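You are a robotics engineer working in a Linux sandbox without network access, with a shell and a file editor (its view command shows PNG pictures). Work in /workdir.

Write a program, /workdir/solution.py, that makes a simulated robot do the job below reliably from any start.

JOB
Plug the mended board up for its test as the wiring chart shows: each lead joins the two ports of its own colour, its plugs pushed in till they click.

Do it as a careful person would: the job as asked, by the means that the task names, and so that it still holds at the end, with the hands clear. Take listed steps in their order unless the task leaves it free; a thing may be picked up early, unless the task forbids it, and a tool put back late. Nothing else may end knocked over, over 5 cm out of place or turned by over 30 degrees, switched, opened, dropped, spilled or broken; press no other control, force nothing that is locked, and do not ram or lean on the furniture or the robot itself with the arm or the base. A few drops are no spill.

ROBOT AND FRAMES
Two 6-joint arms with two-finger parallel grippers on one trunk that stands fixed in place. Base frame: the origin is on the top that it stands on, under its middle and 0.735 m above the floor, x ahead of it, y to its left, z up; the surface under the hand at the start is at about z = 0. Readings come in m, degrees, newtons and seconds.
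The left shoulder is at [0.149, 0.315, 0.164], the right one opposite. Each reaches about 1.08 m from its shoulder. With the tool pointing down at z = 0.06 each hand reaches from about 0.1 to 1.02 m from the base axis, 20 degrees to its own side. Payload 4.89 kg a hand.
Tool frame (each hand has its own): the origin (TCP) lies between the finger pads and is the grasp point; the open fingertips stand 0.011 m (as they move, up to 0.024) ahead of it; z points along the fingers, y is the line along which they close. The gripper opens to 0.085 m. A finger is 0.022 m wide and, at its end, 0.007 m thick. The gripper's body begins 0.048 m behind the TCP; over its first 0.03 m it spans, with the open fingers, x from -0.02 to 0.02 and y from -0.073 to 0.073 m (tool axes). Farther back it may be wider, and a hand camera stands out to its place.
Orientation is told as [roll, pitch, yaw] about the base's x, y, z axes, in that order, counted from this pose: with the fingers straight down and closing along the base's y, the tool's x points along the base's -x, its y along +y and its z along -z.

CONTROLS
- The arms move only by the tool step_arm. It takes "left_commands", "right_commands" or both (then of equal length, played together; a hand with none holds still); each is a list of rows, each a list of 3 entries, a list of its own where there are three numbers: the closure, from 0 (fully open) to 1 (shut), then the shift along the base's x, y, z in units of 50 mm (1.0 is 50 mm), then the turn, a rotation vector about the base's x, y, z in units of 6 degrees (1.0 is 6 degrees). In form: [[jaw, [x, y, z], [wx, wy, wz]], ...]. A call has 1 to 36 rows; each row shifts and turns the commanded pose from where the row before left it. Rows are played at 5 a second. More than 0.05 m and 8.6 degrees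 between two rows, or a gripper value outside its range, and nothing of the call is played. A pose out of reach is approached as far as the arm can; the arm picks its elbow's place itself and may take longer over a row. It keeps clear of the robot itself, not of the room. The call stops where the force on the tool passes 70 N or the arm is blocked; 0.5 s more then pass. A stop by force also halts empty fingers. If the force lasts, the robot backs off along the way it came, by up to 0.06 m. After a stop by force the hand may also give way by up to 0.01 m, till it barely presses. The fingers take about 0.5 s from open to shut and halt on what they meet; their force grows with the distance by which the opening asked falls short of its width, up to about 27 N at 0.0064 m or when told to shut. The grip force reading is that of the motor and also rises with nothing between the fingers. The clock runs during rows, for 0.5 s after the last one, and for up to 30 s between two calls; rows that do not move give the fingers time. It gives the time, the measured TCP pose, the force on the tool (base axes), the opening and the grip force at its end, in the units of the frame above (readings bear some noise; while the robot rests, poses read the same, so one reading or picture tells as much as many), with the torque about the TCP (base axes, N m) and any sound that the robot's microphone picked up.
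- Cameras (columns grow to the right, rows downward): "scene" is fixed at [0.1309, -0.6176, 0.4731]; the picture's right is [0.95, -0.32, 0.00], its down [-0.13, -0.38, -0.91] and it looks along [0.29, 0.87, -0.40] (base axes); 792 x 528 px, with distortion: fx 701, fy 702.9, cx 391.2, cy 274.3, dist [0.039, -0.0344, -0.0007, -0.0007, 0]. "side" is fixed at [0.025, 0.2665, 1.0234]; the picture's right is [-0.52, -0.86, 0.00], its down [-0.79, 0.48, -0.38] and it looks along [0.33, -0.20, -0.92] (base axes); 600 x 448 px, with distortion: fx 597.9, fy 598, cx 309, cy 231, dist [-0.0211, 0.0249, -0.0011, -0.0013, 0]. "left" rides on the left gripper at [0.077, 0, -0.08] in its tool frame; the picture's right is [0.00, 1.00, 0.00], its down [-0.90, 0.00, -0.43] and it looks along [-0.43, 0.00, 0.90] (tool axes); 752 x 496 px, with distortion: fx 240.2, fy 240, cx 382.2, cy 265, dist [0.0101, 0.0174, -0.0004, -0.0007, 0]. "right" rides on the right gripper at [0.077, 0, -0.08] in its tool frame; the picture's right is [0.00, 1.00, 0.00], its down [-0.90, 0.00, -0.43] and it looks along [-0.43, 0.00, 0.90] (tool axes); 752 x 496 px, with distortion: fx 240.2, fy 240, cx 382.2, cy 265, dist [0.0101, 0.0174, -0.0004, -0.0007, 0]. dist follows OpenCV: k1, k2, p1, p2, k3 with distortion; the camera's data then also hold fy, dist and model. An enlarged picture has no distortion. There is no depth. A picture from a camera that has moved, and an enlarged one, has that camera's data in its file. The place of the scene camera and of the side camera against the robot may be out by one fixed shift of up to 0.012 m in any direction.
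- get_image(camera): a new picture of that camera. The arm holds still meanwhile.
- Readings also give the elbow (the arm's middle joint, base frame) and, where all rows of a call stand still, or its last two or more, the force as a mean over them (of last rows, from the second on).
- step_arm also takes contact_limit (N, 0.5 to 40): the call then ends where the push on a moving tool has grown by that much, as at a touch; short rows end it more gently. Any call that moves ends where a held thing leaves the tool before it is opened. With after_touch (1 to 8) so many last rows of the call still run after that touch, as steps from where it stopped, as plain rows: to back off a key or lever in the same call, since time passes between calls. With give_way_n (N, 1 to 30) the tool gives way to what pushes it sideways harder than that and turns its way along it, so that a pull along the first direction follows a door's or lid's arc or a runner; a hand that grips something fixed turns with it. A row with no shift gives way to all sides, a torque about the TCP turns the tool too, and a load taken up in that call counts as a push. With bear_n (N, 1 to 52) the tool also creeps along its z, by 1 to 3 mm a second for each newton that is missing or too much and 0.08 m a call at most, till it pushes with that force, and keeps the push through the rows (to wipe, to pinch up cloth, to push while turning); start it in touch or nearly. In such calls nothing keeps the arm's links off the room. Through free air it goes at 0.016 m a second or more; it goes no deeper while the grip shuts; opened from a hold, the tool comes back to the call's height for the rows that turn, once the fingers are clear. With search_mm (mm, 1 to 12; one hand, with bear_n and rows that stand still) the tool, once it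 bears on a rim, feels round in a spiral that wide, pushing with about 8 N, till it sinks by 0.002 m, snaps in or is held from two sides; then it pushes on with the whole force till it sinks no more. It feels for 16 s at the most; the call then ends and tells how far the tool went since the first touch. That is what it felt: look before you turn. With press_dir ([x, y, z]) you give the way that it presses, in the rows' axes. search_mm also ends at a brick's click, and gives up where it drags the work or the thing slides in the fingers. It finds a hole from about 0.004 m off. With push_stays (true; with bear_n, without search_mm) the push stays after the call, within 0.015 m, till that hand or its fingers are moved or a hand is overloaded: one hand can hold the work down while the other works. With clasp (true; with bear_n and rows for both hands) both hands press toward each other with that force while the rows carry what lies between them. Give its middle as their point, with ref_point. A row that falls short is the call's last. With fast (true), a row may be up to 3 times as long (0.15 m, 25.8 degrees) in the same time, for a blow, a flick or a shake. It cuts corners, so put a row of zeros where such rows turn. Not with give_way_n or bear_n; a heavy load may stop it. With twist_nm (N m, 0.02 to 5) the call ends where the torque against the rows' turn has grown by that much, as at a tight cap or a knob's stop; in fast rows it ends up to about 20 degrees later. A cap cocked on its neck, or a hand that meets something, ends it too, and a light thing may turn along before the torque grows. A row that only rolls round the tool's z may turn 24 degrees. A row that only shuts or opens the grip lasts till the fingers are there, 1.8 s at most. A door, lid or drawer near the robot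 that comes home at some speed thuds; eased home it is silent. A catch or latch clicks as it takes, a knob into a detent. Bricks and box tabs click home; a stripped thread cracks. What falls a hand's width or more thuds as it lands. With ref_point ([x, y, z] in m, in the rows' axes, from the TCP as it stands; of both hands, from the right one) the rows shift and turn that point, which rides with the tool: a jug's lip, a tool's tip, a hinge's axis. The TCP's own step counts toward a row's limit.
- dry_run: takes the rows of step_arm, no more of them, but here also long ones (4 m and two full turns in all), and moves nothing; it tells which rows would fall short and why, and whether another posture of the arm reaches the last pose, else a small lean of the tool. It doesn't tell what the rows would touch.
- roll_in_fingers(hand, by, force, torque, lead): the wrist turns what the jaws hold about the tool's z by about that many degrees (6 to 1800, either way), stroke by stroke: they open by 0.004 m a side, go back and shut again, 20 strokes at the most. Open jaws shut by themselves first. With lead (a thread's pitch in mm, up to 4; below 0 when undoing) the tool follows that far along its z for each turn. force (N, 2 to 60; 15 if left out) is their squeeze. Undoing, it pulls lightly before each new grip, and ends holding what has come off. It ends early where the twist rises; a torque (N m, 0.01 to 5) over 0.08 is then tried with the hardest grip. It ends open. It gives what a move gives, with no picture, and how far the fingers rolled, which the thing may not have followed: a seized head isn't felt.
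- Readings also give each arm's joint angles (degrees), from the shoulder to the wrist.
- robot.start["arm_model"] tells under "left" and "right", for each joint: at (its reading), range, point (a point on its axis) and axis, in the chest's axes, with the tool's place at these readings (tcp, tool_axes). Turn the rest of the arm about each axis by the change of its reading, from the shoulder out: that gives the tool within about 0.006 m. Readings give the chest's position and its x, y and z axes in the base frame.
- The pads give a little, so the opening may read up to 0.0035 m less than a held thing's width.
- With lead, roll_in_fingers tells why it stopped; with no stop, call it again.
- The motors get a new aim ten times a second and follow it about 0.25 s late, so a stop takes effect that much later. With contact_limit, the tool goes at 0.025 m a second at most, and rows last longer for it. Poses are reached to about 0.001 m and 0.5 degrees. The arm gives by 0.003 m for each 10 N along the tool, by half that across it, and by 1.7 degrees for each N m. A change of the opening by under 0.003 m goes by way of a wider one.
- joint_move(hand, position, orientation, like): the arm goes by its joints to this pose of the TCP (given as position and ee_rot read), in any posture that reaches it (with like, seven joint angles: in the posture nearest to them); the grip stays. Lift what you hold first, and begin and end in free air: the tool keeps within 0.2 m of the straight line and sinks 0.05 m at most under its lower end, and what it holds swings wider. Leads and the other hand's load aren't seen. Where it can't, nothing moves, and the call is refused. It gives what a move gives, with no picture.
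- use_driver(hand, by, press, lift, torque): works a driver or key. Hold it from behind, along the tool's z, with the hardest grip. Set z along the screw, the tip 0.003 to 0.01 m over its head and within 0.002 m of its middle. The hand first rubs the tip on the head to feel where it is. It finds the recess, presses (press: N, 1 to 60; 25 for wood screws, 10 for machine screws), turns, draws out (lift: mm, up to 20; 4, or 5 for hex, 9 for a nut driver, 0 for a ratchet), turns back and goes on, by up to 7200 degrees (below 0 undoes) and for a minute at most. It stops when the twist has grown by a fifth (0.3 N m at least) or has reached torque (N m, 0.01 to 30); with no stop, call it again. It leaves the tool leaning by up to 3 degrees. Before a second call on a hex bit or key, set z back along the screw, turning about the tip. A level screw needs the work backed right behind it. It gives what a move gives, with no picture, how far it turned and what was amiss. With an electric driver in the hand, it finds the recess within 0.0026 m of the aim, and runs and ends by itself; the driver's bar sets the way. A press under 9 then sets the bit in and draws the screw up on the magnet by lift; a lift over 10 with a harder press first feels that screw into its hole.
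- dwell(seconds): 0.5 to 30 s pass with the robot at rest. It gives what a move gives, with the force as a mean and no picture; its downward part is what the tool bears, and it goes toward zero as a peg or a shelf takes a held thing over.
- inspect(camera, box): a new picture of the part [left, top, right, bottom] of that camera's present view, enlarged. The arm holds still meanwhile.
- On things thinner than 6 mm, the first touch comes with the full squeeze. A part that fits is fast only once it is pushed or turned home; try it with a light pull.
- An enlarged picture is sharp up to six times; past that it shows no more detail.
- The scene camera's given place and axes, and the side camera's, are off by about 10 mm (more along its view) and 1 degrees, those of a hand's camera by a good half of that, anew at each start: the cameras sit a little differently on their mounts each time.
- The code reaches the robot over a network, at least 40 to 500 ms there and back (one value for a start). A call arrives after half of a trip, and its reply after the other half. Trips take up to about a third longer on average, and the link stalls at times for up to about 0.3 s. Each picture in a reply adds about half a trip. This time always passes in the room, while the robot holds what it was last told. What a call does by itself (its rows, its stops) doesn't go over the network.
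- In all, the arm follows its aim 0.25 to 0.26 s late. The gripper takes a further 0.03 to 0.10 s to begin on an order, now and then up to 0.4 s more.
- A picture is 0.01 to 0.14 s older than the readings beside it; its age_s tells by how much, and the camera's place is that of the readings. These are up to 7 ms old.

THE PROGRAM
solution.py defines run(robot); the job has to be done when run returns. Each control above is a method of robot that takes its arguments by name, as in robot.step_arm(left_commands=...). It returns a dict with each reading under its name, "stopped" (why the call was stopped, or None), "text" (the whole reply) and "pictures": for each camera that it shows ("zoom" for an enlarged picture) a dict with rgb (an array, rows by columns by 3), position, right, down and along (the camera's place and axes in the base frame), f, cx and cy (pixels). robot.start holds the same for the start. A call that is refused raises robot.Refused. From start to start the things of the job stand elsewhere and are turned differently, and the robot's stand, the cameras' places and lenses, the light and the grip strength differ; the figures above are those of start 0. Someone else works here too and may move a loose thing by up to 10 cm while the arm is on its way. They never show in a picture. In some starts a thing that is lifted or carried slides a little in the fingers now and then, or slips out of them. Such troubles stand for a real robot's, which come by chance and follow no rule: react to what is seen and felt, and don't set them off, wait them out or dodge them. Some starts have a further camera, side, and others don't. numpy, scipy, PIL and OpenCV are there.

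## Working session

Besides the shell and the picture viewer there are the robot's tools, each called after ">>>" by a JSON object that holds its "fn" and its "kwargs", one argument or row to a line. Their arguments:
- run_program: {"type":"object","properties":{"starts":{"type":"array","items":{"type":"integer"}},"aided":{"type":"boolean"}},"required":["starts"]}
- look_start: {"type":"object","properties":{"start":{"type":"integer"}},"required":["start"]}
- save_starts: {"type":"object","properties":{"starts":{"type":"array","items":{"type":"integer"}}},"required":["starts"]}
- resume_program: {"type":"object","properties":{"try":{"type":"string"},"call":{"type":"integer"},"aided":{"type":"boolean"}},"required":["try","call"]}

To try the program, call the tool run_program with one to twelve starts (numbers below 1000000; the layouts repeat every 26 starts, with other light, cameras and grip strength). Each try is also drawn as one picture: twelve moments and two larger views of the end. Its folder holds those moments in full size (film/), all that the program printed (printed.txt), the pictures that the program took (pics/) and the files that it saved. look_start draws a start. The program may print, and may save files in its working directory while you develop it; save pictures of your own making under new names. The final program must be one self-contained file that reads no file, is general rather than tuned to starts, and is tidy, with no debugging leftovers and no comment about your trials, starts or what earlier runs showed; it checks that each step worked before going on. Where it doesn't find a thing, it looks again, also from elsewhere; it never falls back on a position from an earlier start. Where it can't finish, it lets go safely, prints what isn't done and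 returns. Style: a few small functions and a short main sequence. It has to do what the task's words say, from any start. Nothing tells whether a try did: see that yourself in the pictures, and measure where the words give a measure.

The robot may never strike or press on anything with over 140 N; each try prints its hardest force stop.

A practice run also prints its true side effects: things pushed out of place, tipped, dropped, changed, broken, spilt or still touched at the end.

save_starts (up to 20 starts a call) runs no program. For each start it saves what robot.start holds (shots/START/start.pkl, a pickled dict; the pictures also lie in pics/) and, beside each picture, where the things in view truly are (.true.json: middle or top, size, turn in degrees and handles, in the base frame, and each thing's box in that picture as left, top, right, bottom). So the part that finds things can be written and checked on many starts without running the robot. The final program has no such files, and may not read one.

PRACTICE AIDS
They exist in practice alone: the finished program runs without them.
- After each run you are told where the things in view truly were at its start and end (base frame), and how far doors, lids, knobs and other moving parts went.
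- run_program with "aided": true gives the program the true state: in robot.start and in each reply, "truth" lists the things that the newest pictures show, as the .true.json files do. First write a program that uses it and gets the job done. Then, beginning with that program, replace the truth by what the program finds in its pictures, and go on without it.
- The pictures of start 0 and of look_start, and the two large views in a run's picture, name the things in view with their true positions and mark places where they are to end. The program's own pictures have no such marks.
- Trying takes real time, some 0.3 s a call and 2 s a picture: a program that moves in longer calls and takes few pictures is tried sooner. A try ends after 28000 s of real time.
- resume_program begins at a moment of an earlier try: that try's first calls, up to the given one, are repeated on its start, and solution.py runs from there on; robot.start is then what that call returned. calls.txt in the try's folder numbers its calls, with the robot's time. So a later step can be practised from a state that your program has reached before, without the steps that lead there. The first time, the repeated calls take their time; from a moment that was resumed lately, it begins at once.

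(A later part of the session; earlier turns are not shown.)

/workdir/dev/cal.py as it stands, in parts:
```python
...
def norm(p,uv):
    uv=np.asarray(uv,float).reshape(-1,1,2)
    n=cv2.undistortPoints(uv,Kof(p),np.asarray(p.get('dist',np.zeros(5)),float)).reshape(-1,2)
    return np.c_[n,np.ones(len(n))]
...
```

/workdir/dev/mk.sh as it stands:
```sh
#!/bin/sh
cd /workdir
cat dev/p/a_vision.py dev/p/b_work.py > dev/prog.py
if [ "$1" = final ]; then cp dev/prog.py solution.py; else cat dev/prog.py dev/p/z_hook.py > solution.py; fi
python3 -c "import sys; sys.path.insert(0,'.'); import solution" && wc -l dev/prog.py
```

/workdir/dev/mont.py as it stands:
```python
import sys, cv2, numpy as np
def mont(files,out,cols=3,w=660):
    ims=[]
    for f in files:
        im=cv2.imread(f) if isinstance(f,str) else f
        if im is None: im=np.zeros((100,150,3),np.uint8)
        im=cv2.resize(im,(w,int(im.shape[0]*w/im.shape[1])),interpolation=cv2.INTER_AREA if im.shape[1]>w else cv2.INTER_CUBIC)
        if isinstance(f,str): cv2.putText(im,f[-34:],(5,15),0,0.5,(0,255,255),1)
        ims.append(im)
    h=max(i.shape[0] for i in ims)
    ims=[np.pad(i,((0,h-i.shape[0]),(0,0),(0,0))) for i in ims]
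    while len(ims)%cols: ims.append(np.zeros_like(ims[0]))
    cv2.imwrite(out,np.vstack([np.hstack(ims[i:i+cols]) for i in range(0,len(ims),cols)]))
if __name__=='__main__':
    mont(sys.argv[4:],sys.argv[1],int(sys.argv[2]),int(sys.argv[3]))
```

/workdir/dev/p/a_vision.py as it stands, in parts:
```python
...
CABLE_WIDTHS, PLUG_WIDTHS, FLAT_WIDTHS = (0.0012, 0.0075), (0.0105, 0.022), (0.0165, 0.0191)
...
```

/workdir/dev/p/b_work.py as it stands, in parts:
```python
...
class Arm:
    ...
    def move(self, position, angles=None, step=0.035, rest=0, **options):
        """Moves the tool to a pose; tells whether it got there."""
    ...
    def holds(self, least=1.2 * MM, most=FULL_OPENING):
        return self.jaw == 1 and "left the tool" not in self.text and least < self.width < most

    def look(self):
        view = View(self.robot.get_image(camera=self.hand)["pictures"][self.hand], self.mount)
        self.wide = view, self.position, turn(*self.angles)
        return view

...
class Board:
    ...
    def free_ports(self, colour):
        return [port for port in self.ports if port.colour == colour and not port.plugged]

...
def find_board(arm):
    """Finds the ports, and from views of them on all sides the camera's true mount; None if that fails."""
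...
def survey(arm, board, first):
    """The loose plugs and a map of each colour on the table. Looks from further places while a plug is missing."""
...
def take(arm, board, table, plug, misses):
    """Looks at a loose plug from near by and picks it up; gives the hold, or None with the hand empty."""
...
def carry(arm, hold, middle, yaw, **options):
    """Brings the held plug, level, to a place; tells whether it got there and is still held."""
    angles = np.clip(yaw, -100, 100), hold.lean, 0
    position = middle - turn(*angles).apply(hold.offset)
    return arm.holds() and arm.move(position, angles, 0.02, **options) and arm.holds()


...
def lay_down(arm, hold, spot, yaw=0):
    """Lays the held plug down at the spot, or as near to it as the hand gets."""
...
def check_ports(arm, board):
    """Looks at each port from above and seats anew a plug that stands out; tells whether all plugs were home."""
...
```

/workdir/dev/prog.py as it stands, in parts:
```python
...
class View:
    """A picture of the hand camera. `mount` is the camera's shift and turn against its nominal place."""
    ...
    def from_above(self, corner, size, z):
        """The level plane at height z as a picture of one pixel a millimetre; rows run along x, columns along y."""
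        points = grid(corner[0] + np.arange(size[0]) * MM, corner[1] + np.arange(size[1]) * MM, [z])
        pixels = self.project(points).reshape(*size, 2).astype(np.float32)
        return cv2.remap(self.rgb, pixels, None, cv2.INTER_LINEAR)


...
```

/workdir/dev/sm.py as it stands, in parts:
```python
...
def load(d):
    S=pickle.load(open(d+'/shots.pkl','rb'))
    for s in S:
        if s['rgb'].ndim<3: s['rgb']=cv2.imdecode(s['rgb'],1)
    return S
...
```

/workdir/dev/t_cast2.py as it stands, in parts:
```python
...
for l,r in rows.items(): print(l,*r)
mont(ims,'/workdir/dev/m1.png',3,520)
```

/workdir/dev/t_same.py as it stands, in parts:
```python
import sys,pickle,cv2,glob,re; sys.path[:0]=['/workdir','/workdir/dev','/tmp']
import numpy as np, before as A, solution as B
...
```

>>> {"fn": "run_program", "kwargs": {
  "starts": [5200,5201,5202,5203,5204,5205,5206,5207,5208,5209,5210,5211],
  "aided": false
}}

```text
start 5200: the program ran to its end; ended at 447 s after 232 calls; force stops 0; side effects: none; picture: runs/033_start5200/film.png
truly, at the start (base frame, m): blue lead middle [0.258, 0.0, 0.003]; blue plug middle [0.348, 0.046, 0.006], turned -78.0 degrees; blue plug middle [0.359, -0.005, 0.006], turned -78.0 degrees; green lead middle [0.154, 0.295, 0.003]; green plug middle [0.233, 0.358, 0.006], turned -67.0 degrees; green plug middle [0.254, 0.31, 0.006], turned -67.0 degrees; yellow lead middle [0.246, -0.086, 0.003]; yellow plug middle [0.341, -0.051, 0.006], turned -85.0 degrees; yellow plug middle [0.346, -0.103, 0.006], turned -85.0 degrees; red lead middle [0.218, 0.211, 0.003]; red plug middle [0.312, 0.249, 0.006], turned -83.0 degrees; red plug middle [0.319, 0.198, 0.006], turned -83.0 degrees; red scrap tray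 middle [0.32, 0.595, 0.014], turned -90.0 degrees; new copper stator middle [0.41, 0.715, 0.019], turned -90.0 degrees; wiring chart middle [0.591, 0.166, 0.133], turned -90.0 degrees; burnt stator middle [0.235, 0.715, 0.019], turned -90.0 degrees
truly, at the end (base frame, m): blue lead middle [0.305, 0.333, 0.032]; blue plug middle [0.379, 0.236, 0.032], turned -90.0 degrees; blue plug middle [0.379, 0.425, 0.033], turned -90.0 degrees; green lead middle [0.286, 0.256, 0.017]; green plug middle [0.379, 0.32, 0.032], turned -90.0 degrees; green plug middle [0.379, 0.192, 0.032], turned -90.0 degrees; yellow lead middle [0.286, 0.084, 0.017]; yellow plug middle [0.379, 0.148, 0.032], turned -90.0 degrees; yellow plug middle [0.379, 0.02, 0.032], turned -90.0 degrees; red lead middle [0.306, 0.01, 0.029]; red plug middle [0.379, -0.085, 0.032], turned -90.0 degrees; red plug middle [0.379, 0.104, 0.032], turned -89.0 degrees; wiring chart middle [0.591, 0.166, 0.133], turned -90.0 degrees; white block capacitor middle [0.325, -0.32, 0.018], turned -90.0 degrees; power board leaflet middle [0.549, -0.49, 0.133], turned -90.0 degrees; finned heat sink middle [0.215, -0.305, 0.02], turned -90.0 degrees
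All four leads are plugged in.

start 5201: the program ran to its end; ended at 370 s after 234 calls; force stops 0; side effects: none; picture: runs/033_start5201/film.png
truly, at the start (base frame, m): blue lead middle [0.271, 0.096, 0.003]; blue plug middle [0.367, 0.126, 0.006], turned -87.0 degrees; blue plug middle [0.37, 0.075, 0.006], turned -87.0 degrees; green lead middle [0.223, 0.346, 0.003]; green plug middle [0.298, 0.414, 0.006], turned -62.0 degrees; green plug middle [0.322, 0.368, 0.006], turned -62.0 degrees; yellow lead middle [0.301, -0.13, 0.003]; yellow plug middle [0.389, -0.081, 0.006], turned -76.0 degrees; yellow plug middle [0.402, -0.132, 0.006], turned -76.0 degrees; red lead middle [0.293, 0.212, 0.003]; red plug middle [0.394, 0.221, 0.006], turned -99.0 degrees; red plug middle [0.386, 0.17, 0.006], turned -99.0 degrees; new copper stator middle [0.46, 0.715, 0.019], turned -90.0 degrees; red scrap tray middle [0.37, 0.595, 0.014], turned -90.0 degrees; wiring chart middle [0.649, 0.153, 0.133], turned -90.0 degrees; burnt stator middle [0.285, 0.715, 0.019], turned -90.0 degrees
truly, at the end (base frame, m): blue lead middle [0.36, 0.343, 0.03]; blue plug middle [0.429, 0.236, 0.032], turned -90.0 degrees; blue plug middle [0.429, 0.425, 0.032], turned -90.0 degrees; green lead middle [0.336, 0.256, 0.017]; green plug middle [0.429, 0.32, 0.032], turned -90.0 degrees; green plug middle [0.429, 0.192, 0.032], turned -90.0 degrees; yellow lead middle [0.336, 0.084, 0.017]; yellow plug middle [0.429, 0.148, 0.032], turned -90.0 degrees; yellow plug middle [0.429, 0.02, 0.032], turned -90.0 degrees; red lead middle [0.356, 0.01, 0.03]; red plug middle [0.429, -0.085, 0.033], turned -90.0 degrees; red plug middle [0.429, 0.104,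 0.032], turned -90.0 degrees; wiring chart middle [0.649, 0.153, 0.133], turned -90.0 degrees; white block capacitor middle [0.375, -0.32, 0.018], turned -90.0 degrees; finned heat sink middle [0.265, -0.305, 0.02], turned -90.0 degrees; blue parts carrier middle [0.32, -0.285, 0.005], turned -90.0 degrees
All four leads are plugged in.

start 5202: the program ran to its end; ended at 546 s after 330 calls; force stops 0; side effects: none; picture: runs/033_start5202/film.png
truly, at the start (base frame, m): blue lead middle [0.283, 0.191, 0.003]; blue plug middle [0.38, 0.22, 0.006], turned -88.0 degrees; blue plug middle [0.382, 0.168, 0.006], turned -88.0 degrees; green lead middle [0.268, 0.429, 0.003]; green plug middle [0.367, 0.412, 0.006], turned -115.0 degrees; green plug middle [0.345, 0.365, 0.006], turned -115.0 degrees; yellow lead middle [0.238, 0.05, 0.003]; yellow plug middle [0.339, 0.06, 0.006], turned -99.0 degrees; yellow plug middle [0.33, 0.009, 0.006], turned -99.0 degrees; red lead middle [0.25, 0.334, 0.003]; red plug middle [0.345, 0.302, 0.006], turned -124.0 degrees; red plug middle [0.317, 0.259, 0.006], turned -124.0 degrees; red scrap tray middle [0.37, 0.645, 0.014], turned -90.0 degrees; new copper stator middle [0.46, 0.765, 0.019], turned -90.0 degrees; wiring chart middle [0.646, 0.252, 0.133], turned -89.0 degrees; blue relay middle [0.375, -0.2, 0.014], turned -90.0 degrees
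truly, at the end (base frame, m): blue lead middle [0.355, 0.384, 0.032]; blue plug middle [0.429, 0.286, 0.032], turned -90.0 degrees; blue plug middle [0.429, 0.475, 0.032], turned -90.0 degrees; green lead middle [0.336, 0.306, 0.017]; green plug middle [0.429, 0.37, 0.032], turned -90.0 degrees; green plug middle [0.429, 0.242, 0.032], turned -90.0 degrees; yellow lead middle [0.336, 0.135, 0.016]; yellow plug middle [0.429, 0.198, 0.032], turned -89.0 degrees; yellow plug middle [0.429, 0.07, 0.032], turned -90.0 degrees; red lead middle [0.358, 0.059, 0.028]; red plug middle [0.429, -0.035, 0.032], turned -90.0 degrees; red plug middle [0.429, 0.154, 0.032], turned -90.0 degrees; wiring chart middle [0.646, 0.252, 0.133], turned -89.0 degrees; white block capacitor middle [0.375, -0.27, 0.018], turned -90.0 degrees; power board leaflet middle [0.599, -0.44, 0.133], turned -90.0 degrees; finned heat sink middle [0.265, -0.255, 0.02], turned -90.0 degrees
All four leads are plugged in.

start 5203: the program ran to its end; ended at 393 s after 208 calls; force stops 0; side effects: none; picture: runs/033_start5203/film.png
truly, at the start (base frame, m): blue lead middle [0.27, 0.128, 0.003]; blue plug middle [0.368, 0.168, 0.006], turned -94.0 degrees; blue plug middle [0.364, 0.116, 0.006], turned -94.0 degrees; green lead middle [0.259, 0.382, 0.003]; green plug middle [0.359, 0.397, 0.006], turned -96.0 degrees; green plug middle [0.353, 0.346, 0.006], turned -96.0 degrees; yellow lead middle [0.26, -0.111, 0.003]; yellow plug middle [0.331, -0.039, 0.006], turned -60.0 degrees; yellow plug middle [0.357, -0.084, 0.006], turned -60.0 degrees; red lead middle [0.207, 0.249, 0.003]; red plug middle [0.302, 0.212, 0.006], turned -126.0 degrees; red plug middle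 [0.271, 0.17, 0.006], turned -126.0 degrees; wiring chart middle [0.593, 0.17, 0.133], turned -90.0 degrees; new copper stator middle [0.41, 0.715, 0.019], turned -90.0 degrees; blue relay middle [0.325, -0.25, 0.014], turned -90.0 degrees; red scrap tray middle [0.32, 0.595, 0.014], turned -90.0 degrees
truly, at the end (base frame, m): blue lead middle [0.309, 0.339, 0.028]; blue plug middle [0.379, 0.236, 0.032], turned -90.0 degrees; blue plug middle [0.379, 0.425, 0.032], turned -90.0 degrees; green lead middle [0.286, 0.256, 0.016]; green plug middle [0.379, 0.32, 0.032], turned -90.0 degrees; green plug middle [0.379, 0.192, 0.032], turned -90.0 degrees; yellow lead middle [0.286, 0.084, 0.016]; yellow plug middle [0.379, 0.148, 0.032], turned -90.0 degrees; yellow plug middle [0.379, 0.02, 0.032], turned -90.0 degrees; red lead middle [0.306, 0.01, 0.03]; red plug middle [0.379, -0.085, 0.032], turned -90.0 degrees; red plug middle [0.379, 0.104, 0.032], turned -90.0 degrees; wiring chart middle [0.593, 0.17, 0.133], turned -90.0 degrees; power board leaflet middle [0.549, -0.49, 0.133], turned -90.0 degrees; white block capacitor middle [0.325, -0.32, 0.018], turned -90.0 degrees; blue relay middle [0.325, -0.25, 0.014], turned -90.0 degrees
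All four leads are plugged in.

start 5204: the program ran to its end; ended at 432 s after 246 calls; force stops 0; side effects: none; picture: runs/033_start5204/film.png
truly, at the start (base frame, m): blue lead middle [0.268, 0.199, 0.003]; blue plug middle [0.369, 0.209, 0.006], turned -99.0 degrees; blue plug middle [0.36, 0.157, 0.006], turned -99.0 degrees; green lead middle [0.262, 0.368, 0.003]; green plug middle [0.334, 0.443, 0.006], turned -60.0 degrees; green plug middle [0.366, 0.378, 0.007], turned -68.0 degrees; yellow lead middle [0.263, -0.04, 0.003]; yellow plug middle [0.352, 0.008, 0.006], turned -77.0 degrees; yellow plug middle [0.364, -0.043, 0.006], turned -77.0 degrees; red lead middle [0.272, 0.359, 0.006]; red plug middle [0.365, 0.304, 0.006], turned -128.0 degrees; red plug middle [0.313, 0.271, 0.006], turned -137.0 degrees; wiring chart middle [0.6, 0.166, 0.133], turned -90.0 degrees; new copper stator middle [0.41, 0.715, 0.019], turned -90.0 degrees; red scrap tray middle [0.32, 0.595, 0.014], turned -90.0 degrees; blower motor leaflet middle [0.584, 0.88, 0.133], turned -90.0 degrees
truly, at the end (base frame, m): blue lead middle [0.308, 0.336, 0.03]; blue plug middle [0.379, 0.236, 0.032], turned -90.0 degrees; blue plug middle [0.379, 0.425, 0.032], turned -90.0 degrees; green lead middle [0.286, 0.255, 0.016]; green plug middle [0.379, 0.32, 0.032], turned -90.0 degrees; green plug middle [0.379, 0.192, 0.032], turned -90.0 degrees; yellow lead middle [0.286, 0.084, 0.017]; yellow plug middle [0.379, 0.148, 0.032], turned -90.0 degrees; yellow plug middle [0.379, 0.02, 0.032], turned -90.0 degrees; red lead middle [0.293, 0.007, 0.025]; red plug middle [0.379, -0.085, 0.032], turned 90.0 degrees; red plug middle [0.379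, 0.104, 0.032], turned -89.0 degrees; wiring chart middle [0.6, 0.166, 0.133], turned -90.0 degrees; power board leaflet middle [0.549, -0.49, 0.133], turned -90.0 degrees; white block capacitor middle [0.325, -0.32, 0.018], turned -90.0 degrees; finned heat sink middle [0.215, -0.305, 0.02], turned -90.0 degrees
All four leads are plugged in.

start 5205: the program ran to its end; ended at 394 s after 220 calls; force stops 0; side effects: none; picture: runs/033_start5205/film.png
truly, at the start (base frame, m): blue lead middle [0.274, 0.069, 0.003]; blue plug middle [0.37, 0.112, 0.006], turned -78.0 degrees; blue plug middle [0.369, 0.064, 0.006], turned -74.0 degrees; green lead middle [0.234, 0.319, 0.004]; green plug middle [0.325, 0.352, 0.006], turned -86.0 degrees; green plug middle [0.336, 0.307, 0.006], turned -86.0 degrees; yellow lead middle [0.303, -0.022, 0.003]; yellow plug middle [0.401, -0.003, 0.006], turned -95.0 degrees; yellow plug middle [0.4, -0.052, 0.006], turned -95.0 degrees; red lead middle [0.291, 0.258, 0.003]; red plug middle [0.391, 0.259, 0.006], turned -106.0 degrees; red plug middle [0.38, 0.208, 0.006], turned -105.0 degrees; wiring chart middle [0.645, 0.166, 0.133], turned -88.0 degrees; red scrap tray middle [0.37, 0.595, 0.014], turned -90.0 degrees; blue relay middle [0.375, -0.25, 0.014], turned -90.0 degrees; round buzzer middle [0.32, -0.25, 0.011], turned -90.0 degrees
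truly, at the end (base frame, m): blue lead middle [0.359, 0.34, 0.031]; blue plug middle [0.429, 0.236, 0.032], turned -90.0 degrees; blue plug middle [0.429, 0.425, 0.032], turned -90.0 degrees; green lead middle [0.336, 0.255, 0.016]; green plug middle [0.429, 0.32, 0.032], turned -90.0 degrees; green plug middle [0.429, 0.192, 0.032], turned -90.0 degrees; yellow lead middle [0.336, 0.084, 0.016]; yellow plug middle [0.429, 0.148, 0.032], turned -90.0 degrees; yellow plug middle [0.429, 0.02, 0.032], turned -90.0 degrees; red lead middle [0.355, 0.011, 0.028]; red plug middle [0.429, -0.085, 0.032], turned -90.0 degrees; red plug middle [0.429, 0.104, 0.032], turned -90.0 degrees; wiring chart middle [0.645, 0.166, 0.133], turned -88.0 degrees; white block capacitor middle [0.375, -0.32, 0.018], turned -90.0 degrees; finned heat sink middle [0.265, -0.305, 0.02], turned -90.0 degrees; blue parts carrier middle [0.32, -0.285, 0.005], turned -90.0 degrees
All four leads are plugged in.

start 5206: the program ran to its end; ended at 411 s after 219 calls; force stops 0; side effects: none; picture: runs/033_start5206/film.png
truly, at the start (base frame, m): blue lead middle [0.264, 0.053, 0.003]; blue plug middle [0.35, 0.106, 0.006], turned -73.0 degrees; blue plug middle [0.365, 0.056, 0.006], turned -73.0 degrees; green lead middle [0.263, 0.368, 0.003]; green plug middle [0.354, 0.409, 0.006], turned -80.0 degrees; green plug middle [0.364, 0.359, 0.006], turned -85.0 degrees; yellow lead middle [0.216, -0.066, 0.003]; yellow plug middle [0.309, -0.025, 0.006], turned -81.0 degrees; yellow plug middle [0.317, -0.076, 0.006], turned -81.0 degrees; red lead middle [0.193, 0.254, 0.003]; red plug middle [0.28, 0.294, 0.006], turned -82.0 degrees; red plug middle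 [0.297, 0.255, 0.006], turned -81.0 degrees; wiring chart middle [0.6, 0.162, 0.133], turned -89.0 degrees; red scrap tray middle [0.32, 0.595, 0.014], turned -90.0 degrees; new copper stator middle [0.41, 0.715, 0.019], turned -90.0 degrees; blue relay middle [0.325, -0.25, 0.014], turned -90.0 degrees
truly, at the end (base frame, m): blue lead middle [0.306, 0.333, 0.031]; blue plug middle [0.379, 0.236, 0.032], turned -90.0 degrees; blue plug middle [0.379, 0.425, 0.032], turned -90.0 degrees; green lead middle [0.286, 0.255, 0.016]; green plug middle [0.379, 0.32, 0.032], turned -90.0 degrees; green plug middle [0.379, 0.192, 0.032], turned -90.0 degrees; yellow lead middle [0.286, 0.084, 0.017]; yellow plug middle [0.379, 0.148, 0.033], turned -89.0 degrees; yellow plug middle [0.379, 0.02, 0.032], turned -90.0 degrees; red lead middle [0.305, 0.011, 0.03]; red plug middle [0.379, -0.085, 0.032], turned -90.0 degrees; red plug middle [0.379, 0.104, 0.032], turned -90.0 degrees; wiring chart middle [0.6, 0.162, 0.133], turned -89.0 degrees; white block capacitor middle [0.325, -0.32, 0.018], turned -90.0 degrees; power board leaflet middle [0.549, -0.49, 0.133], turned -90.0 degrees; finned heat sink middle [0.215, -0.305, 0.02], turned -90.0 degrees
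All four leads are plugged in.

start 5207: the program ran to its end; ended at 537 s after 303 calls; force stops 0; side effects: none; picture: runs/033_start5207/film.png
truly, at the start (base frame, m): blue lead middle [0.267, 0.067, 0.003]; blue plug middle [0.368, 0.062, 0.006], turned -108.0 degrees; blue plug middle [0.352, 0.013, 0.006], turned -108.0 degrees; green lead middle [0.259, 0.382, 0.003]; green plug middle [0.333, 0.451, 0.006], turned -62.0 degrees; green plug middle [0.357, 0.404, 0.006], turned -62.0 degrees; yellow lead middle [0.174, -0.015, 0.003]; yellow plug middle [0.269, 0.019, 0.006], turned -85.0 degrees; yellow plug middle [0.273, -0.032, 0.006], turned -85.0 degrees; red lead middle [0.193, 0.19, 0.003]; red plug middle [0.274, 0.251, 0.006], turned -68.0 degrees; red plug middle [0.294, 0.203, 0.006], turned -68.0 degrees; wiring chart middle [0.593, 0.17, 0.133], turned -90.0 degrees; new copper stator middle [0.41, 0.715, 0.019], turned -90.0 degrees; blower motor leaflet middle [0.584, 0.88, 0.133], turned -90.0 degrees; red scrap tray middle [0.32, 0.595, 0.014], turned -90.0 degrees
truly, at the end (base frame, m): blue lead middle [0.317, 0.341, 0.018]; blue plug middle [0.379, 0.425, 0.032], turned -90.0 degrees; blue plug middle [0.379, 0.236, 0.033], turned -90.0 degrees; green lead middle [0.286, 0.257, 0.016]; green plug middle [0.379, 0.32, 0.032], turned -90.0 degrees; green plug middle [0.379, 0.192, 0.032], turned -90.0 degrees; yellow lead middle [0.286, 0.084, 0.015]; yellow plug middle [0.379, 0.148, 0.032], turned -90.0 degrees; yellow plug middle [0.379, 0.02, 0.032], turned -90.0 degrees; red lead middle [0.306, 0.01, 0.03]; red plug middle [0.379, -0.085, 0.032], turned -90.0 degrees; red plug middle [0.379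, 0.104, 0.032], turned -90.0 degrees; wiring chart middle [0.593, 0.17, 0.133], turned -90.0 degrees; white block capacitor middle [0.325, -0.32, 0.018], turned -90.0 degrees; power board leaflet middle [0.549, -0.49, 0.133], turned -90.0 degrees; blue relay middle [0.325, -0.25, 0.014], turned -90.0 degrees
All four leads are plugged in.

start 5208: the program ran to its end; ended at 362 s after 219 calls; force stops 0; side effects: none; picture: runs/033_start5208/film.png
truly, at the start (base frame, m): blue lead middle [0.215, 0.103, 0.003]; blue plug middle [0.313, 0.129, 0.006], turned -90.0 degrees; blue plug middle [0.313, 0.077, 0.006], turned -90.0 degrees; green lead middle [0.26, 0.441, 0.003]; green plug middle [0.361, 0.446, 0.006], turned -103.0 degrees; green plug middle [0.35, 0.395, 0.006], turned -103.0 degrees; yellow lead middle [0.196, -0.032, 0.003]; yellow plug middle [0.287, 0.013, 0.006], turned -78.0 degrees; yellow plug middle [0.297, -0.038, 0.006], turned -78.0 degrees; red lead middle [0.249, 0.198, 0.003]; red plug middle [0.346, 0.227, 0.006], turned -88.0 degrees; red plug middle [0.348, 0.175, 0.006], turned -88.0 degrees; red scrap tray middle [0.32, 0.595, 0.014], turned -90.0 degrees; wiring chart middle [0.598, 0.147, 0.133], turned -89.0 degrees; new copper stator middle [0.41, 0.715, 0.019], turned -90.0 degrees; burnt stator middle [0.235, 0.715, 0.019], turned -90.0 degrees
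truly, at the end (base frame, m): blue lead middle [0.307, 0.334, 0.032]; blue plug middle [0.379, 0.236, 0.032], turned -90.0 degrees; blue plug middle [0.379, 0.425, 0.032], turned -90.0 degrees; green lead middle [0.286, 0.255, 0.016]; green plug middle [0.379, 0.32, 0.032], turned -90.0 degrees; green plug middle [0.379, 0.192, 0.032], turned -90.0 degrees; yellow lead middle [0.286, 0.084, 0.016]; yellow plug middle [0.379, 0.148, 0.032], turned -90.0 degrees; yellow plug middle [0.379, 0.02, 0.032], turned -90.0 degrees; red lead middle [0.306, 0.011, 0.029]; red plug middle [0.379, -0.085, 0.032], turned -90.0 degrees; red plug middle [0.379, 0.104, 0.032], turned -90.0 degrees; wiring chart middle [0.598, 0.147, 0.133], turned -89.0 degrees; white block capacitor middle [0.325, -0.32, 0.018], turned -90.0 degrees; power board leaflet middle [0.549, -0.49, 0.133], turned -90.0 degrees; blue relay middle [0.325, -0.25, 0.014], turned -90.0 degrees
All four leads are plugged in.

start 5209: the program ran to its end; ended at 370 s after 223 calls; force stops 0; side effects: none; picture: runs/033_start5209/film.png
truly, at the start (base frame, m): blue lead middle [0.249, 0.098, 0.003]; blue plug middle [0.338, 0.147, 0.006], turned -76.0 degrees; blue plug middle [0.35, 0.096, 0.006], turned -76.0 degrees; green lead middle [0.307, 0.468, 0.003]; green plug middle [0.405, 0.443, 0.006], turned -119.0 degrees; green plug middle [0.38, 0.398, 0.006], turned -119.0 degrees; yellow lead middle [0.246, -0.027, 0.003]; yellow plug middle [0.332, 0.026, 0.006], turned -74.0 degrees; yellow plug middle [0.347, -0.024, 0.006], turned -74.0 degrees; red lead middle [0.233, 0.204, 0.003]; red plug middle [0.314, 0.265, 0.006], turned -68.0 degrees; red plug middle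 [0.334, 0.217, 0.006], turned -68.0 degrees; red scrap tray middle [0.37, 0.645, 0.014], turned -90.0 degrees; new copper stator middle [0.46, 0.765, 0.019], turned -90.0 degrees; burnt stator middle [0.285, 0.765, 0.019], turned -90.0 degrees; blue relay middle [0.375, -0.2, 0.014], turned -90.0 degrees
truly, at the end (base frame, m): blue lead middle [0.358, 0.387, 0.03]; blue plug middle [0.429, 0.286, 0.032], turned -90.0 degrees; blue plug middle [0.429, 0.475, 0.032], turned -90.0 degrees; green lead middle [0.336, 0.306, 0.016]; green plug middle [0.429, 0.37, 0.032], turned -90.0 degrees; green plug middle [0.429, 0.242, 0.032], turned -90.0 degrees; yellow lead middle [0.336, 0.134, 0.016]; yellow plug middle [0.429, 0.198, 0.032], turned -90.0 degrees; yellow plug middle [0.429, 0.07, 0.032], turned -90.0 degrees; red lead middle [0.354, 0.059, 0.031]; red plug middle [0.429, -0.035, 0.032], turned -90.0 degrees; red plug middle [0.429, 0.154, 0.032], turned -90.0 degrees; wiring chart middle [0.642, 0.239, 0.133], turned -90.0 degrees; white block capacitor middle [0.375, -0.27, 0.018], turned -90.0 degrees; power board leaflet middle [0.599, -0.44, 0.133], turned -90.0 degrees; finned heat sink middle [0.265, -0.255, 0.02], turned -90.0 degrees
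All four leads are plugged in.

start 5210: the program ran to its end; ended at 342 s after 203 calls; force stops 0; side effects: none; picture: runs/033_start5210/film.png
truly, at the start (base frame, m): blue lead middle [0.263, 0.126, 0.003]; blue plug middle [0.361, 0.152, 0.006], turned -90.0 degrees; blue plug middle [0.361, 0.1, 0.006], turned -90.0 degrees; green lead middle [0.246, 0.392, 0.003]; green plug middle [0.341, 0.424, 0.006], turned -87.0 degrees; green plug middle [0.344, 0.372, 0.006], turned -87.0 degrees; yellow lead middle [0.22, 0.013, 0.003]; yellow plug middle [0.321, 0.022, 0.006], turned -100.0 degrees; yellow plug middle [0.312, -0.029, 0.006], turned -100.0 degrees; red lead middle [0.227, 0.248, 0.003]; red plug middle [0.325, 0.223, 0.006], turned -119.0 degrees; red plug middle [0.3, 0.178, 0.006], turned -119.0 degrees; wiring chart middle [0.593, 0.17, 0.133], turned -90.0 degrees; red scrap tray middle [0.32, 0.595, 0.014], turned -90.0 degrees; new copper stator middle [0.41, 0.715, 0.019], turned -90.0 degrees; burnt stator middle [0.235, 0.715, 0.019], turned -90.0 degrees
truly, at the end (base frame, m): blue lead middle [0.308, 0.335, 0.032]; blue plug middle [0.379, 0.236, 0.032], turned -90.0 degrees; blue plug middle [0.379, 0.425, 0.032], turned -90.0 degrees; green lead middle [0.286, 0.255, 0.017]; green plug middle [0.379, 0.32, 0.032], turned -90.0 degrees; green plug middle [0.379, 0.192, 0.032], turned -90.0 degrees; yellow lead middle [0.286, 0.084, 0.016]; yellow plug middle [0.379, 0.148, 0.032], turned -90.0 degrees; yellow plug middle [0.379, 0.02, 0.032], turned -90.0 degrees; red lead middle [0.306, 0.01, 0.029]; red plug middle [0.379, -0.085, 0.032], turned -90.0 degrees; red plug middle [0.379, 0.104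, 0.032], turned -90.0 degrees; wiring chart middle [0.593, 0.17, 0.133], turned -90.0 degrees; power board leaflet middle [0.549, -0.49, 0.133], turned -90.0 degrees; white block capacitor middle [0.325, -0.32, 0.018], turned -90.0 degrees; blue relay middle [0.325, -0.25, 0.014], turned -90.0 degrees
All four leads are plugged in.

start 5211: the program ran to its end; ended at 1184 s after 771 calls; force stops 0; side effects: none; picture: runs/033_start5211/film.png
truly, at the start (base frame, m): blue lead middle [0.247, 0.133, 0.003]; blue plug middle [0.347, 0.125, 0.006], turned -109.0 degrees; blue plug middle [0.33, 0.076, 0.006], turned -109.0 degrees; green lead middle [0.254, 0.462, 0.003]; green plug middle [0.355, 0.461, 0.006], turned -106.0 degrees; green plug middle [0.341, 0.411, 0.006], turned -106.0 degrees; yellow lead middle [0.125, 0.096, 0.003]; yellow plug middle [0.223, 0.07, 0.006], turned -120.0 degrees; yellow plug middle [0.196, 0.025, 0.006], turned -120.0 degrees; red lead middle [0.179, 0.255, 0.003]; red plug middle [0.28, 0.267, 0.006], turned -98.0 degrees; red plug middle [0.272, 0.216, 0.006], turned -98.0 degrees; wiring chart middle [0.596, 0.247, 0.133], turned -90.0 degrees; new copper stator middle [0.41, 0.765, 0.019], turned -90.0 degrees; red scrap tray middle [0.32, 0.645, 0.014], turned -90.0 degrees; blower motor leaflet middle [0.584, 0.93, 0.133], turned -90.0 degrees
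truly, at the end (base frame, m): blue lead middle [0.304, 0.383, 0.03]; blue plug middle [0.379, 0.286, 0.032], turned -90.0 degrees; blue plug middle [0.379, 0.475, 0.032], turned -90.0 degrees; green lead middle [0.319, 0.312, 0.017]; green plug middle [0.379, 0.242, 0.032], turned 90.0 degrees; green plug middle [0.312, 0.399, 0.009], turned 7.0 degrees; yellow lead middle [0.286, 0.137, 0.015]; yellow plug middle [0.379, 0.198, 0.032], turned -90.0 degrees; yellow plug middle [0.379, 0.07, 0.032], turned -92.0 degrees; red lead middle [0.307, 0.059, 0.025]; red plug middle [0.379, -0.035, 0.032], turned -90.0 degrees; red plug middle [0.379, 0.154, 0.032], turned -89.0 degrees; wiring chart middle [0.596, 0.247, 0.133], turned -90.0 degrees; power board leaflet middle [0.549, -0.44, 0.133], turned -90.0 degrees; white block capacitor middle [0.325, -0.27, 0.018], turned -90.0 degrees; finned heat sink middle [0.215, -0.255, 0.02], turned -90.0 degrees
Not done: these leads aren't plugged in at both ends: green.
```

```bash
cd /workdir && ls runs/033_start5211 | head; ls runs/033_start5211/pics | wc -l; ls runs/033_start5211/pics | head -6; sed -n '30,34p' runs/033_start5211/calls.txt | cut -c1-300; cat runs/033_start5211/pics/$(ls runs/033_start5211/pics | grep json | sed -n 10p) | head -c 600
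```

```text
calls.txt
film
film.png
pics
printed.txt
solution.py
312
000_left.json
000_left.png
000_right.json
000_right.png
000_scene.json
000_scene.png
30 55.2 s step_arm
31 56.1 s step_arm
32 58.7 s step_arm
33 62.1 s step_arm
34 63.4 s step_arm
{"position": [0.3917, 0.2185, 0.2476], "right": [0.0047, 1.0, 0.0018], "down": [0.9953, -0.0049, 0.0977], "along": [0.0977, 0.0014, -0.9953], "f": 240.2, "cx": 382.2, "cy": 265.0, "fy": 240.0, "dist": [0.0101, 0.0174, -0.0004, -0.0007, 0], "model": "radial", "age_s": 0.047}
```

```bash
cd /workdir && cat > dev/sv2.py <<'EOF'
# top-down crops of the survey pictures of a run without the hook: sv2.py cols width run x y first last
import sys,json,glob,cv2; sys.path.insert(0,'/workdir/dev')
from prog import *
from mont import mont
d=sys.argv[3]; c=np.array([float(sys.argv[4]),float(sys.argv[5])]); ims=[]; last=None
for f in sorted(glob.glob(f'runs/{d}/pics/*_left.json')):
    p=json.load(open(f)); n=int(f.split('/')[-1][:3])
    if n<10 or abs(p['position'][0]-(c[0]+.011-.04-.06))>.02 and False: continue
    if last is not None and n==last+1: last=n; continue
    last=n
    if not int(sys.argv[6])<=n<=int(sys.argv[7]): continue
    p={k:np.array(v) if isinstance(v,list) else v for k,v in p.items()}; p['rgb']=cv2.imread(f[:-4]+'png')[...,::-1]
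    top=View(p,np.zeros(6)).from_above(np.array([c[0]-.33,c[1]-.32]),(380,640),0.01)[::-1,::-1,::-1].astype(np.uint8).copy()
    cv2.putText(top,f"{n}",(5,370),0,0.8,(0,255,255),2); ims.append(top)
print(len(ims)); mont(ims[:int(sys.argv[1])*6],'/workdir/dev/m1.png',int(sys.argv[1]),int(sys.argv[2]))
EOF
python3 dev/sv2.py 5 330 033_start5211 0.379 0.22 0 200
```

```text
16
```

View /workdir/dev/m1.png

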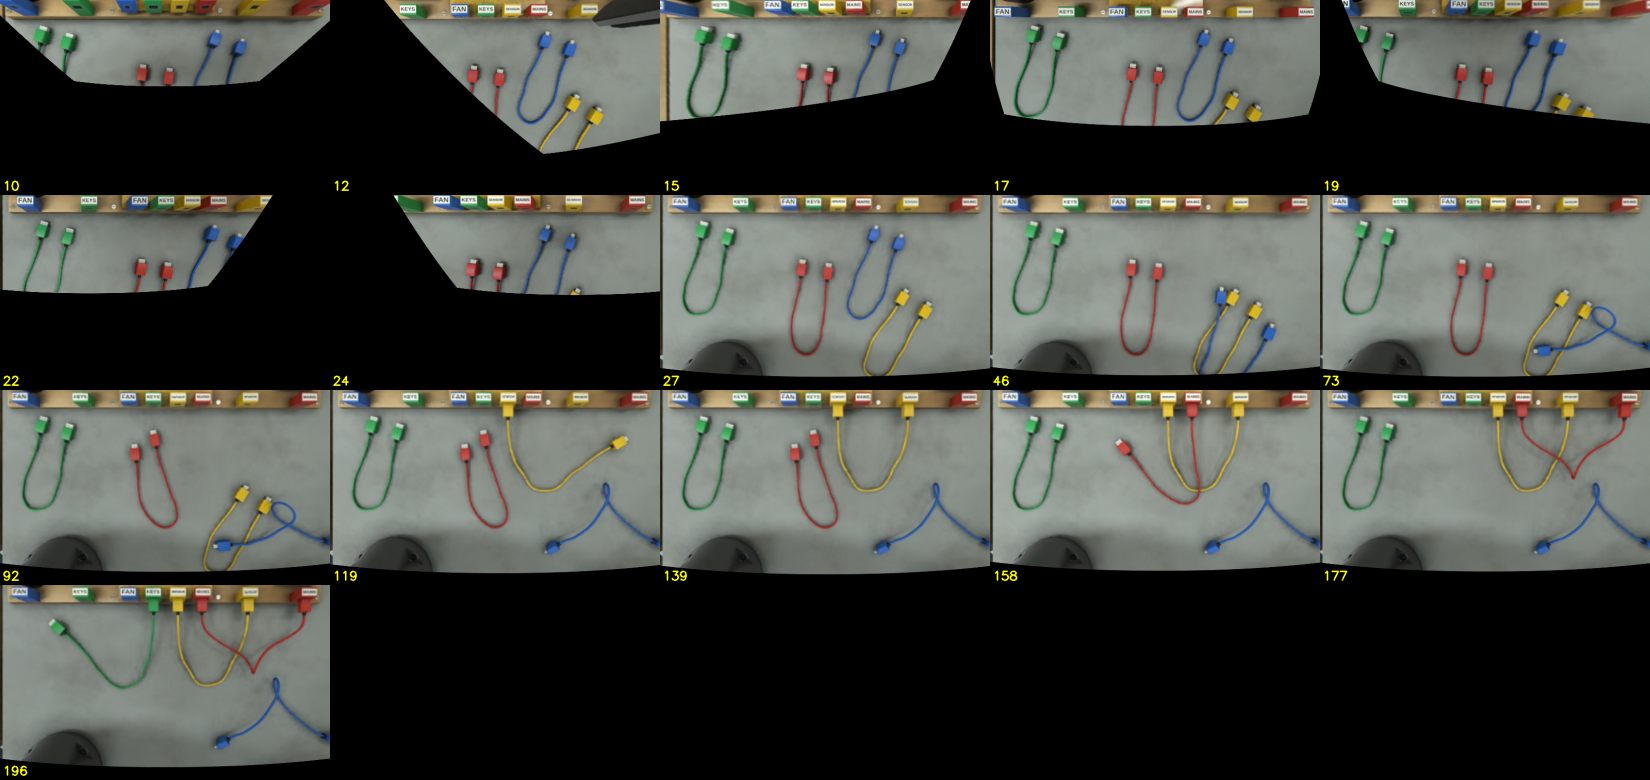

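```bash
cd /workdir && python3 dev/sv2.py 6 275 033_start5211 0.379 0.22 200 800; ls runs/033_start5211/pics | grep png | awk -F_ '$1>=196 && $1<330' | tr '\n' ' '
```

```text
38
196_left.png 198_zoom.png 208_zoom.png 214_left.png 216_zoom.png 234_left.png 236_zoom.png 256_left.png 258_zoom.png 279_left.png 281_zoom.png 296_zoom.png 303_zoom.png 305_zoom.png 308_zoom.png 310_zoom.png 312_zoom.png 314_zoom.png 316_zoom.png 318_zoom.png 320_left.png 322_left.png 324_left.png 326_zoom.png 
```

View /workdir/dev/m1.png

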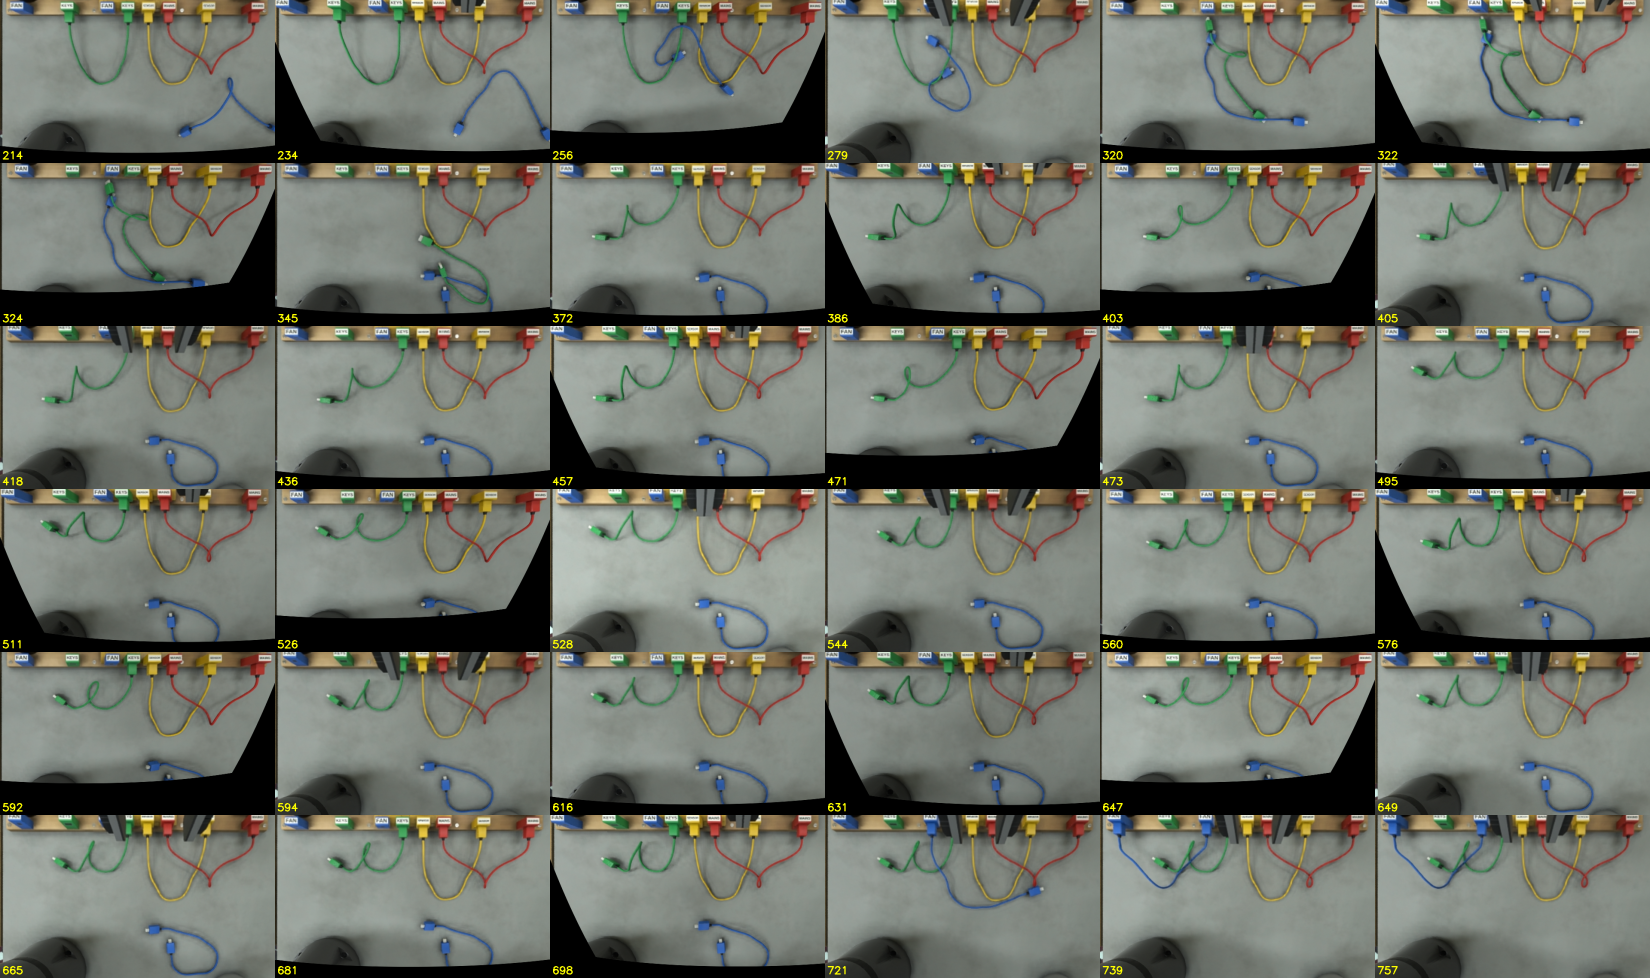

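```bash
cd /workdir && ls runs/033_start5211/pics | grep png | awk -F_ '$1>=345 && $1<720' | sed 's/.png//; s/_left/L/; s/_zoom/z/' | tr '\n' ' '; echo; awk '$1>=471 && $1<=528' runs/033_start5211/calls.txt | awk '{printf "%s:%s:%s ",$1,$2,substr($4,1,4)}'; python3 - <<'EOF'
import sys,cv2; sys.path.insert(0,'/workdir/dev')
from mont import mont
import glob
ims=[]
for f in sorted(glob.glob('/workdir/runs/033_start5211/pics/*_zoom.png')):
    n=int(f.split('/')[-1][:3])
    if n in (216,236,258,281,296,326) or 345<n<500:
        im=cv2.imread(f); cv2.putText(im,str(n),(5,40),0,1.5,(0,255,255),3); ims.append(im)
mont(ims,'/workdir/dev/m1.png',5,320)
EOF
```

```text
345L 347z 362z 366z 372L 374z 386L 388z 403L 405L 407z 418L 420z 436L 438z 457L 459z 471L 473L 489z 495L 497z 511L 513z 526L 528L 531z 544L 546z 560L 562z 576L 578z 592L 594L 609z 616L 618z 631L 633z 647L 649L 651z 665L 667z 681L 683z 698L 700z 715z 
471:727.5:step 472:728.9:step 473:730.2:step 474:735.8:step 475:736.8:step 476:739.3:step 477:739.4:get_ 478:742.3:step 479:742.4:get_ 480:745.8:step 481:745.8:insp 482:746.2:dry_ 483:746.2:dry_ 484:748.6:step 485:752.0:step 486:754.7:step 487:755.9:step 488:756.6:step 489:759.0:step 490:762.3:step 491:763.7:step 492:764.8:step 493:767.4:step 494:767.5:get_ 495:771.0:step 496:771.0:insp 497:771.4:dry_ 498:771.4:dry_ 499:773.8:step 500:777.1:step 501:779.1:step 502:780.5:step 503:781.6:step 504:783.0:step 505:784.4:step 506:789.9:step 507:790.9:step 508:793.4:step 509:793.5:get_ 510:797.1:step 511:797.2:insp 512:797.6:dry_ 513:797.6:dry_ 514:797.7:dry_ 515:800.5:step 516:803.8:step 517:806.0:step 518:807.3:step 519:808.5:step 520:809.9:step 521:811.2:step 522:812.2:step 523:813.1:step 524:816.1:step 525:816.2:get_ 526:820.1:step 527:820.1:insp 528:820.5:dry_ 
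```

View /workdir/dev/m1.png

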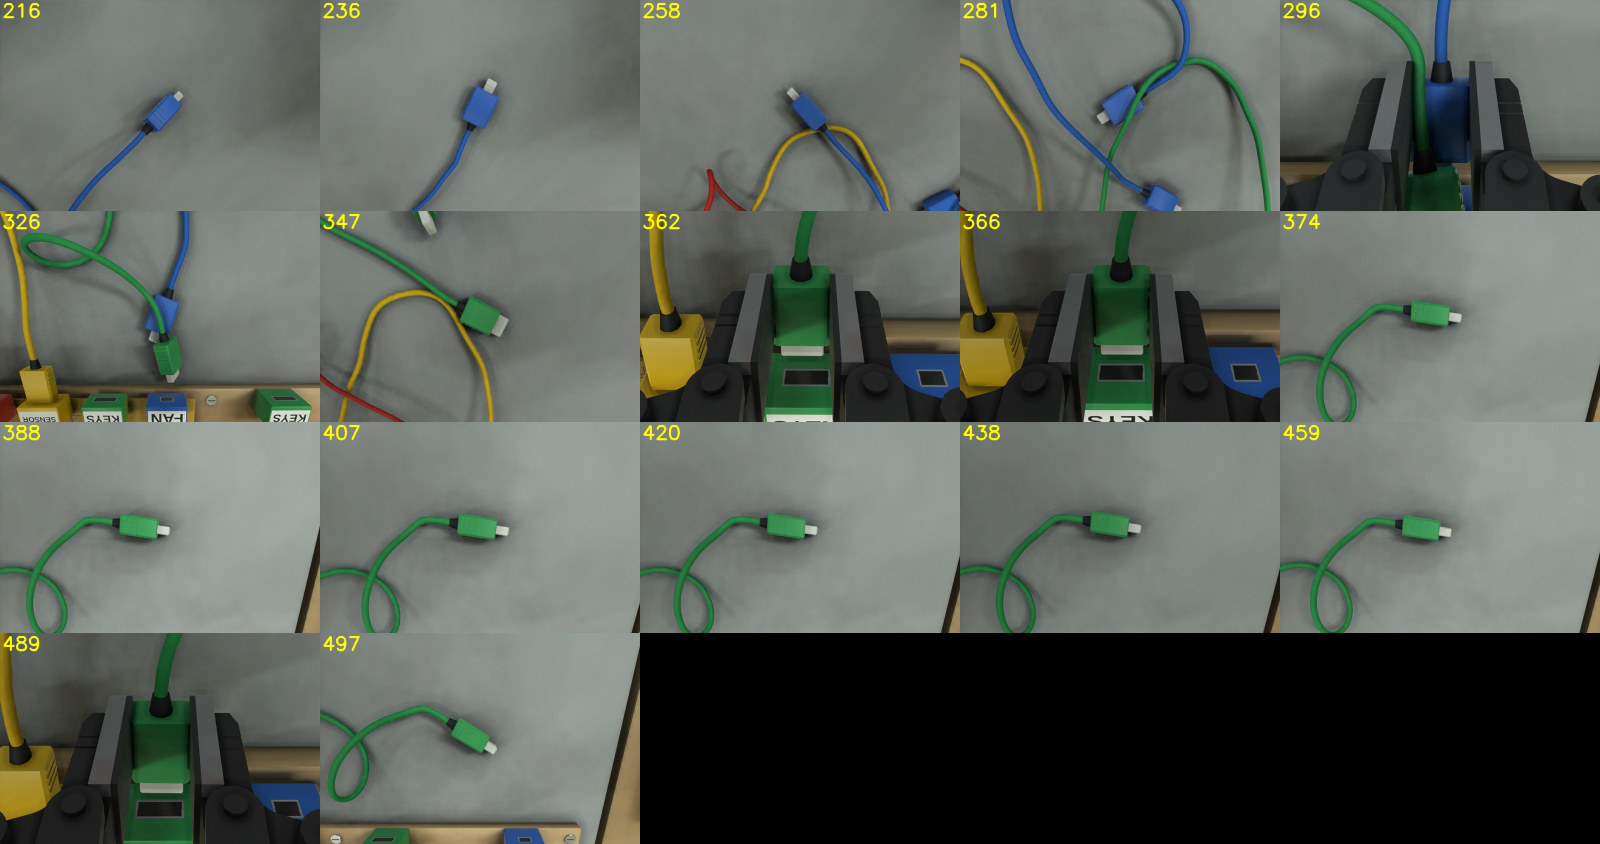

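```bash
cd /workdir && cp dev/p/a_vision.py dev/p/a_vision_v6.py && cp dev/p/b_work.py dev/p/b_work_v6.py && cp solution.py dev/solution_v6.py && cat > dev/p/z_taut.py <<'EOF'

# ---- development: experiments on a plug that lies on its narrow side
MODE = 'taut'
def do_job(arm, other):
    board = find_board(arm); check_ports(arm, board)
    colour = next(p.colour for p in board.ports if p.plugged and board.free_ports(p.colour))
    seated = next(p for p in board.ports if p.plugged and p.colour == colour); port = board.free_ports(colour)[0]
    for i in range(4):
        table = survey(arm, board, 0)
        plug = next(p for p in table.plugs if p.colour == colour)
        hold = take(arm, board, table, plug, [None, None])
        print('try', i, 'width', arm.width, 'yaw', round(plug.yaw))
        if not hold: continue
        if arm.holds(*FLAT_WIDTHS): print('FLAT'); break
        if MODE == 'taut':
            way = np.sign((port.seat - seated.seat)[1]) * Y - 0.15 * X + 0.25 * Z; way /= np.linalg.norm(way)
            yaw = np.degrees(np.arctan2(way[1], way[0]))
            carry(arm, hold, seated.seat - 0.02 * X + 0.2 * way, yaw)
            ok = arm.move(arm.aim[0] + 0.2 * way, step=0.005, contact_limit=3)
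            print('pulled', ok, round(np.linalg.norm(arm.position - seated.seat), 3), arm.heard_pop); arm.look()
            arm.move(arm.position - 0.03 * way)
            lay_down(arm, hold, port.front - 0.08 * X + 0.05 * way * Y, 0.5 * yaw)
    return []
EOF
dev/mk.sh && cat dev/p/z_taut.py >> solution.py && sed -n '366,374p' runs/033_start5211/calls.txt
```

```text
845 dev/prog.py
366 594.7 s dry_run
367 594.8 s dry_run
368 594.8 s dry_run
369 594.9 s dry_run
370 594.9 s dry_run
371 595.0 s dry_run
372 597.7 s step_arm
373 597.8 s get_image
374 601.5 s step_arm
```

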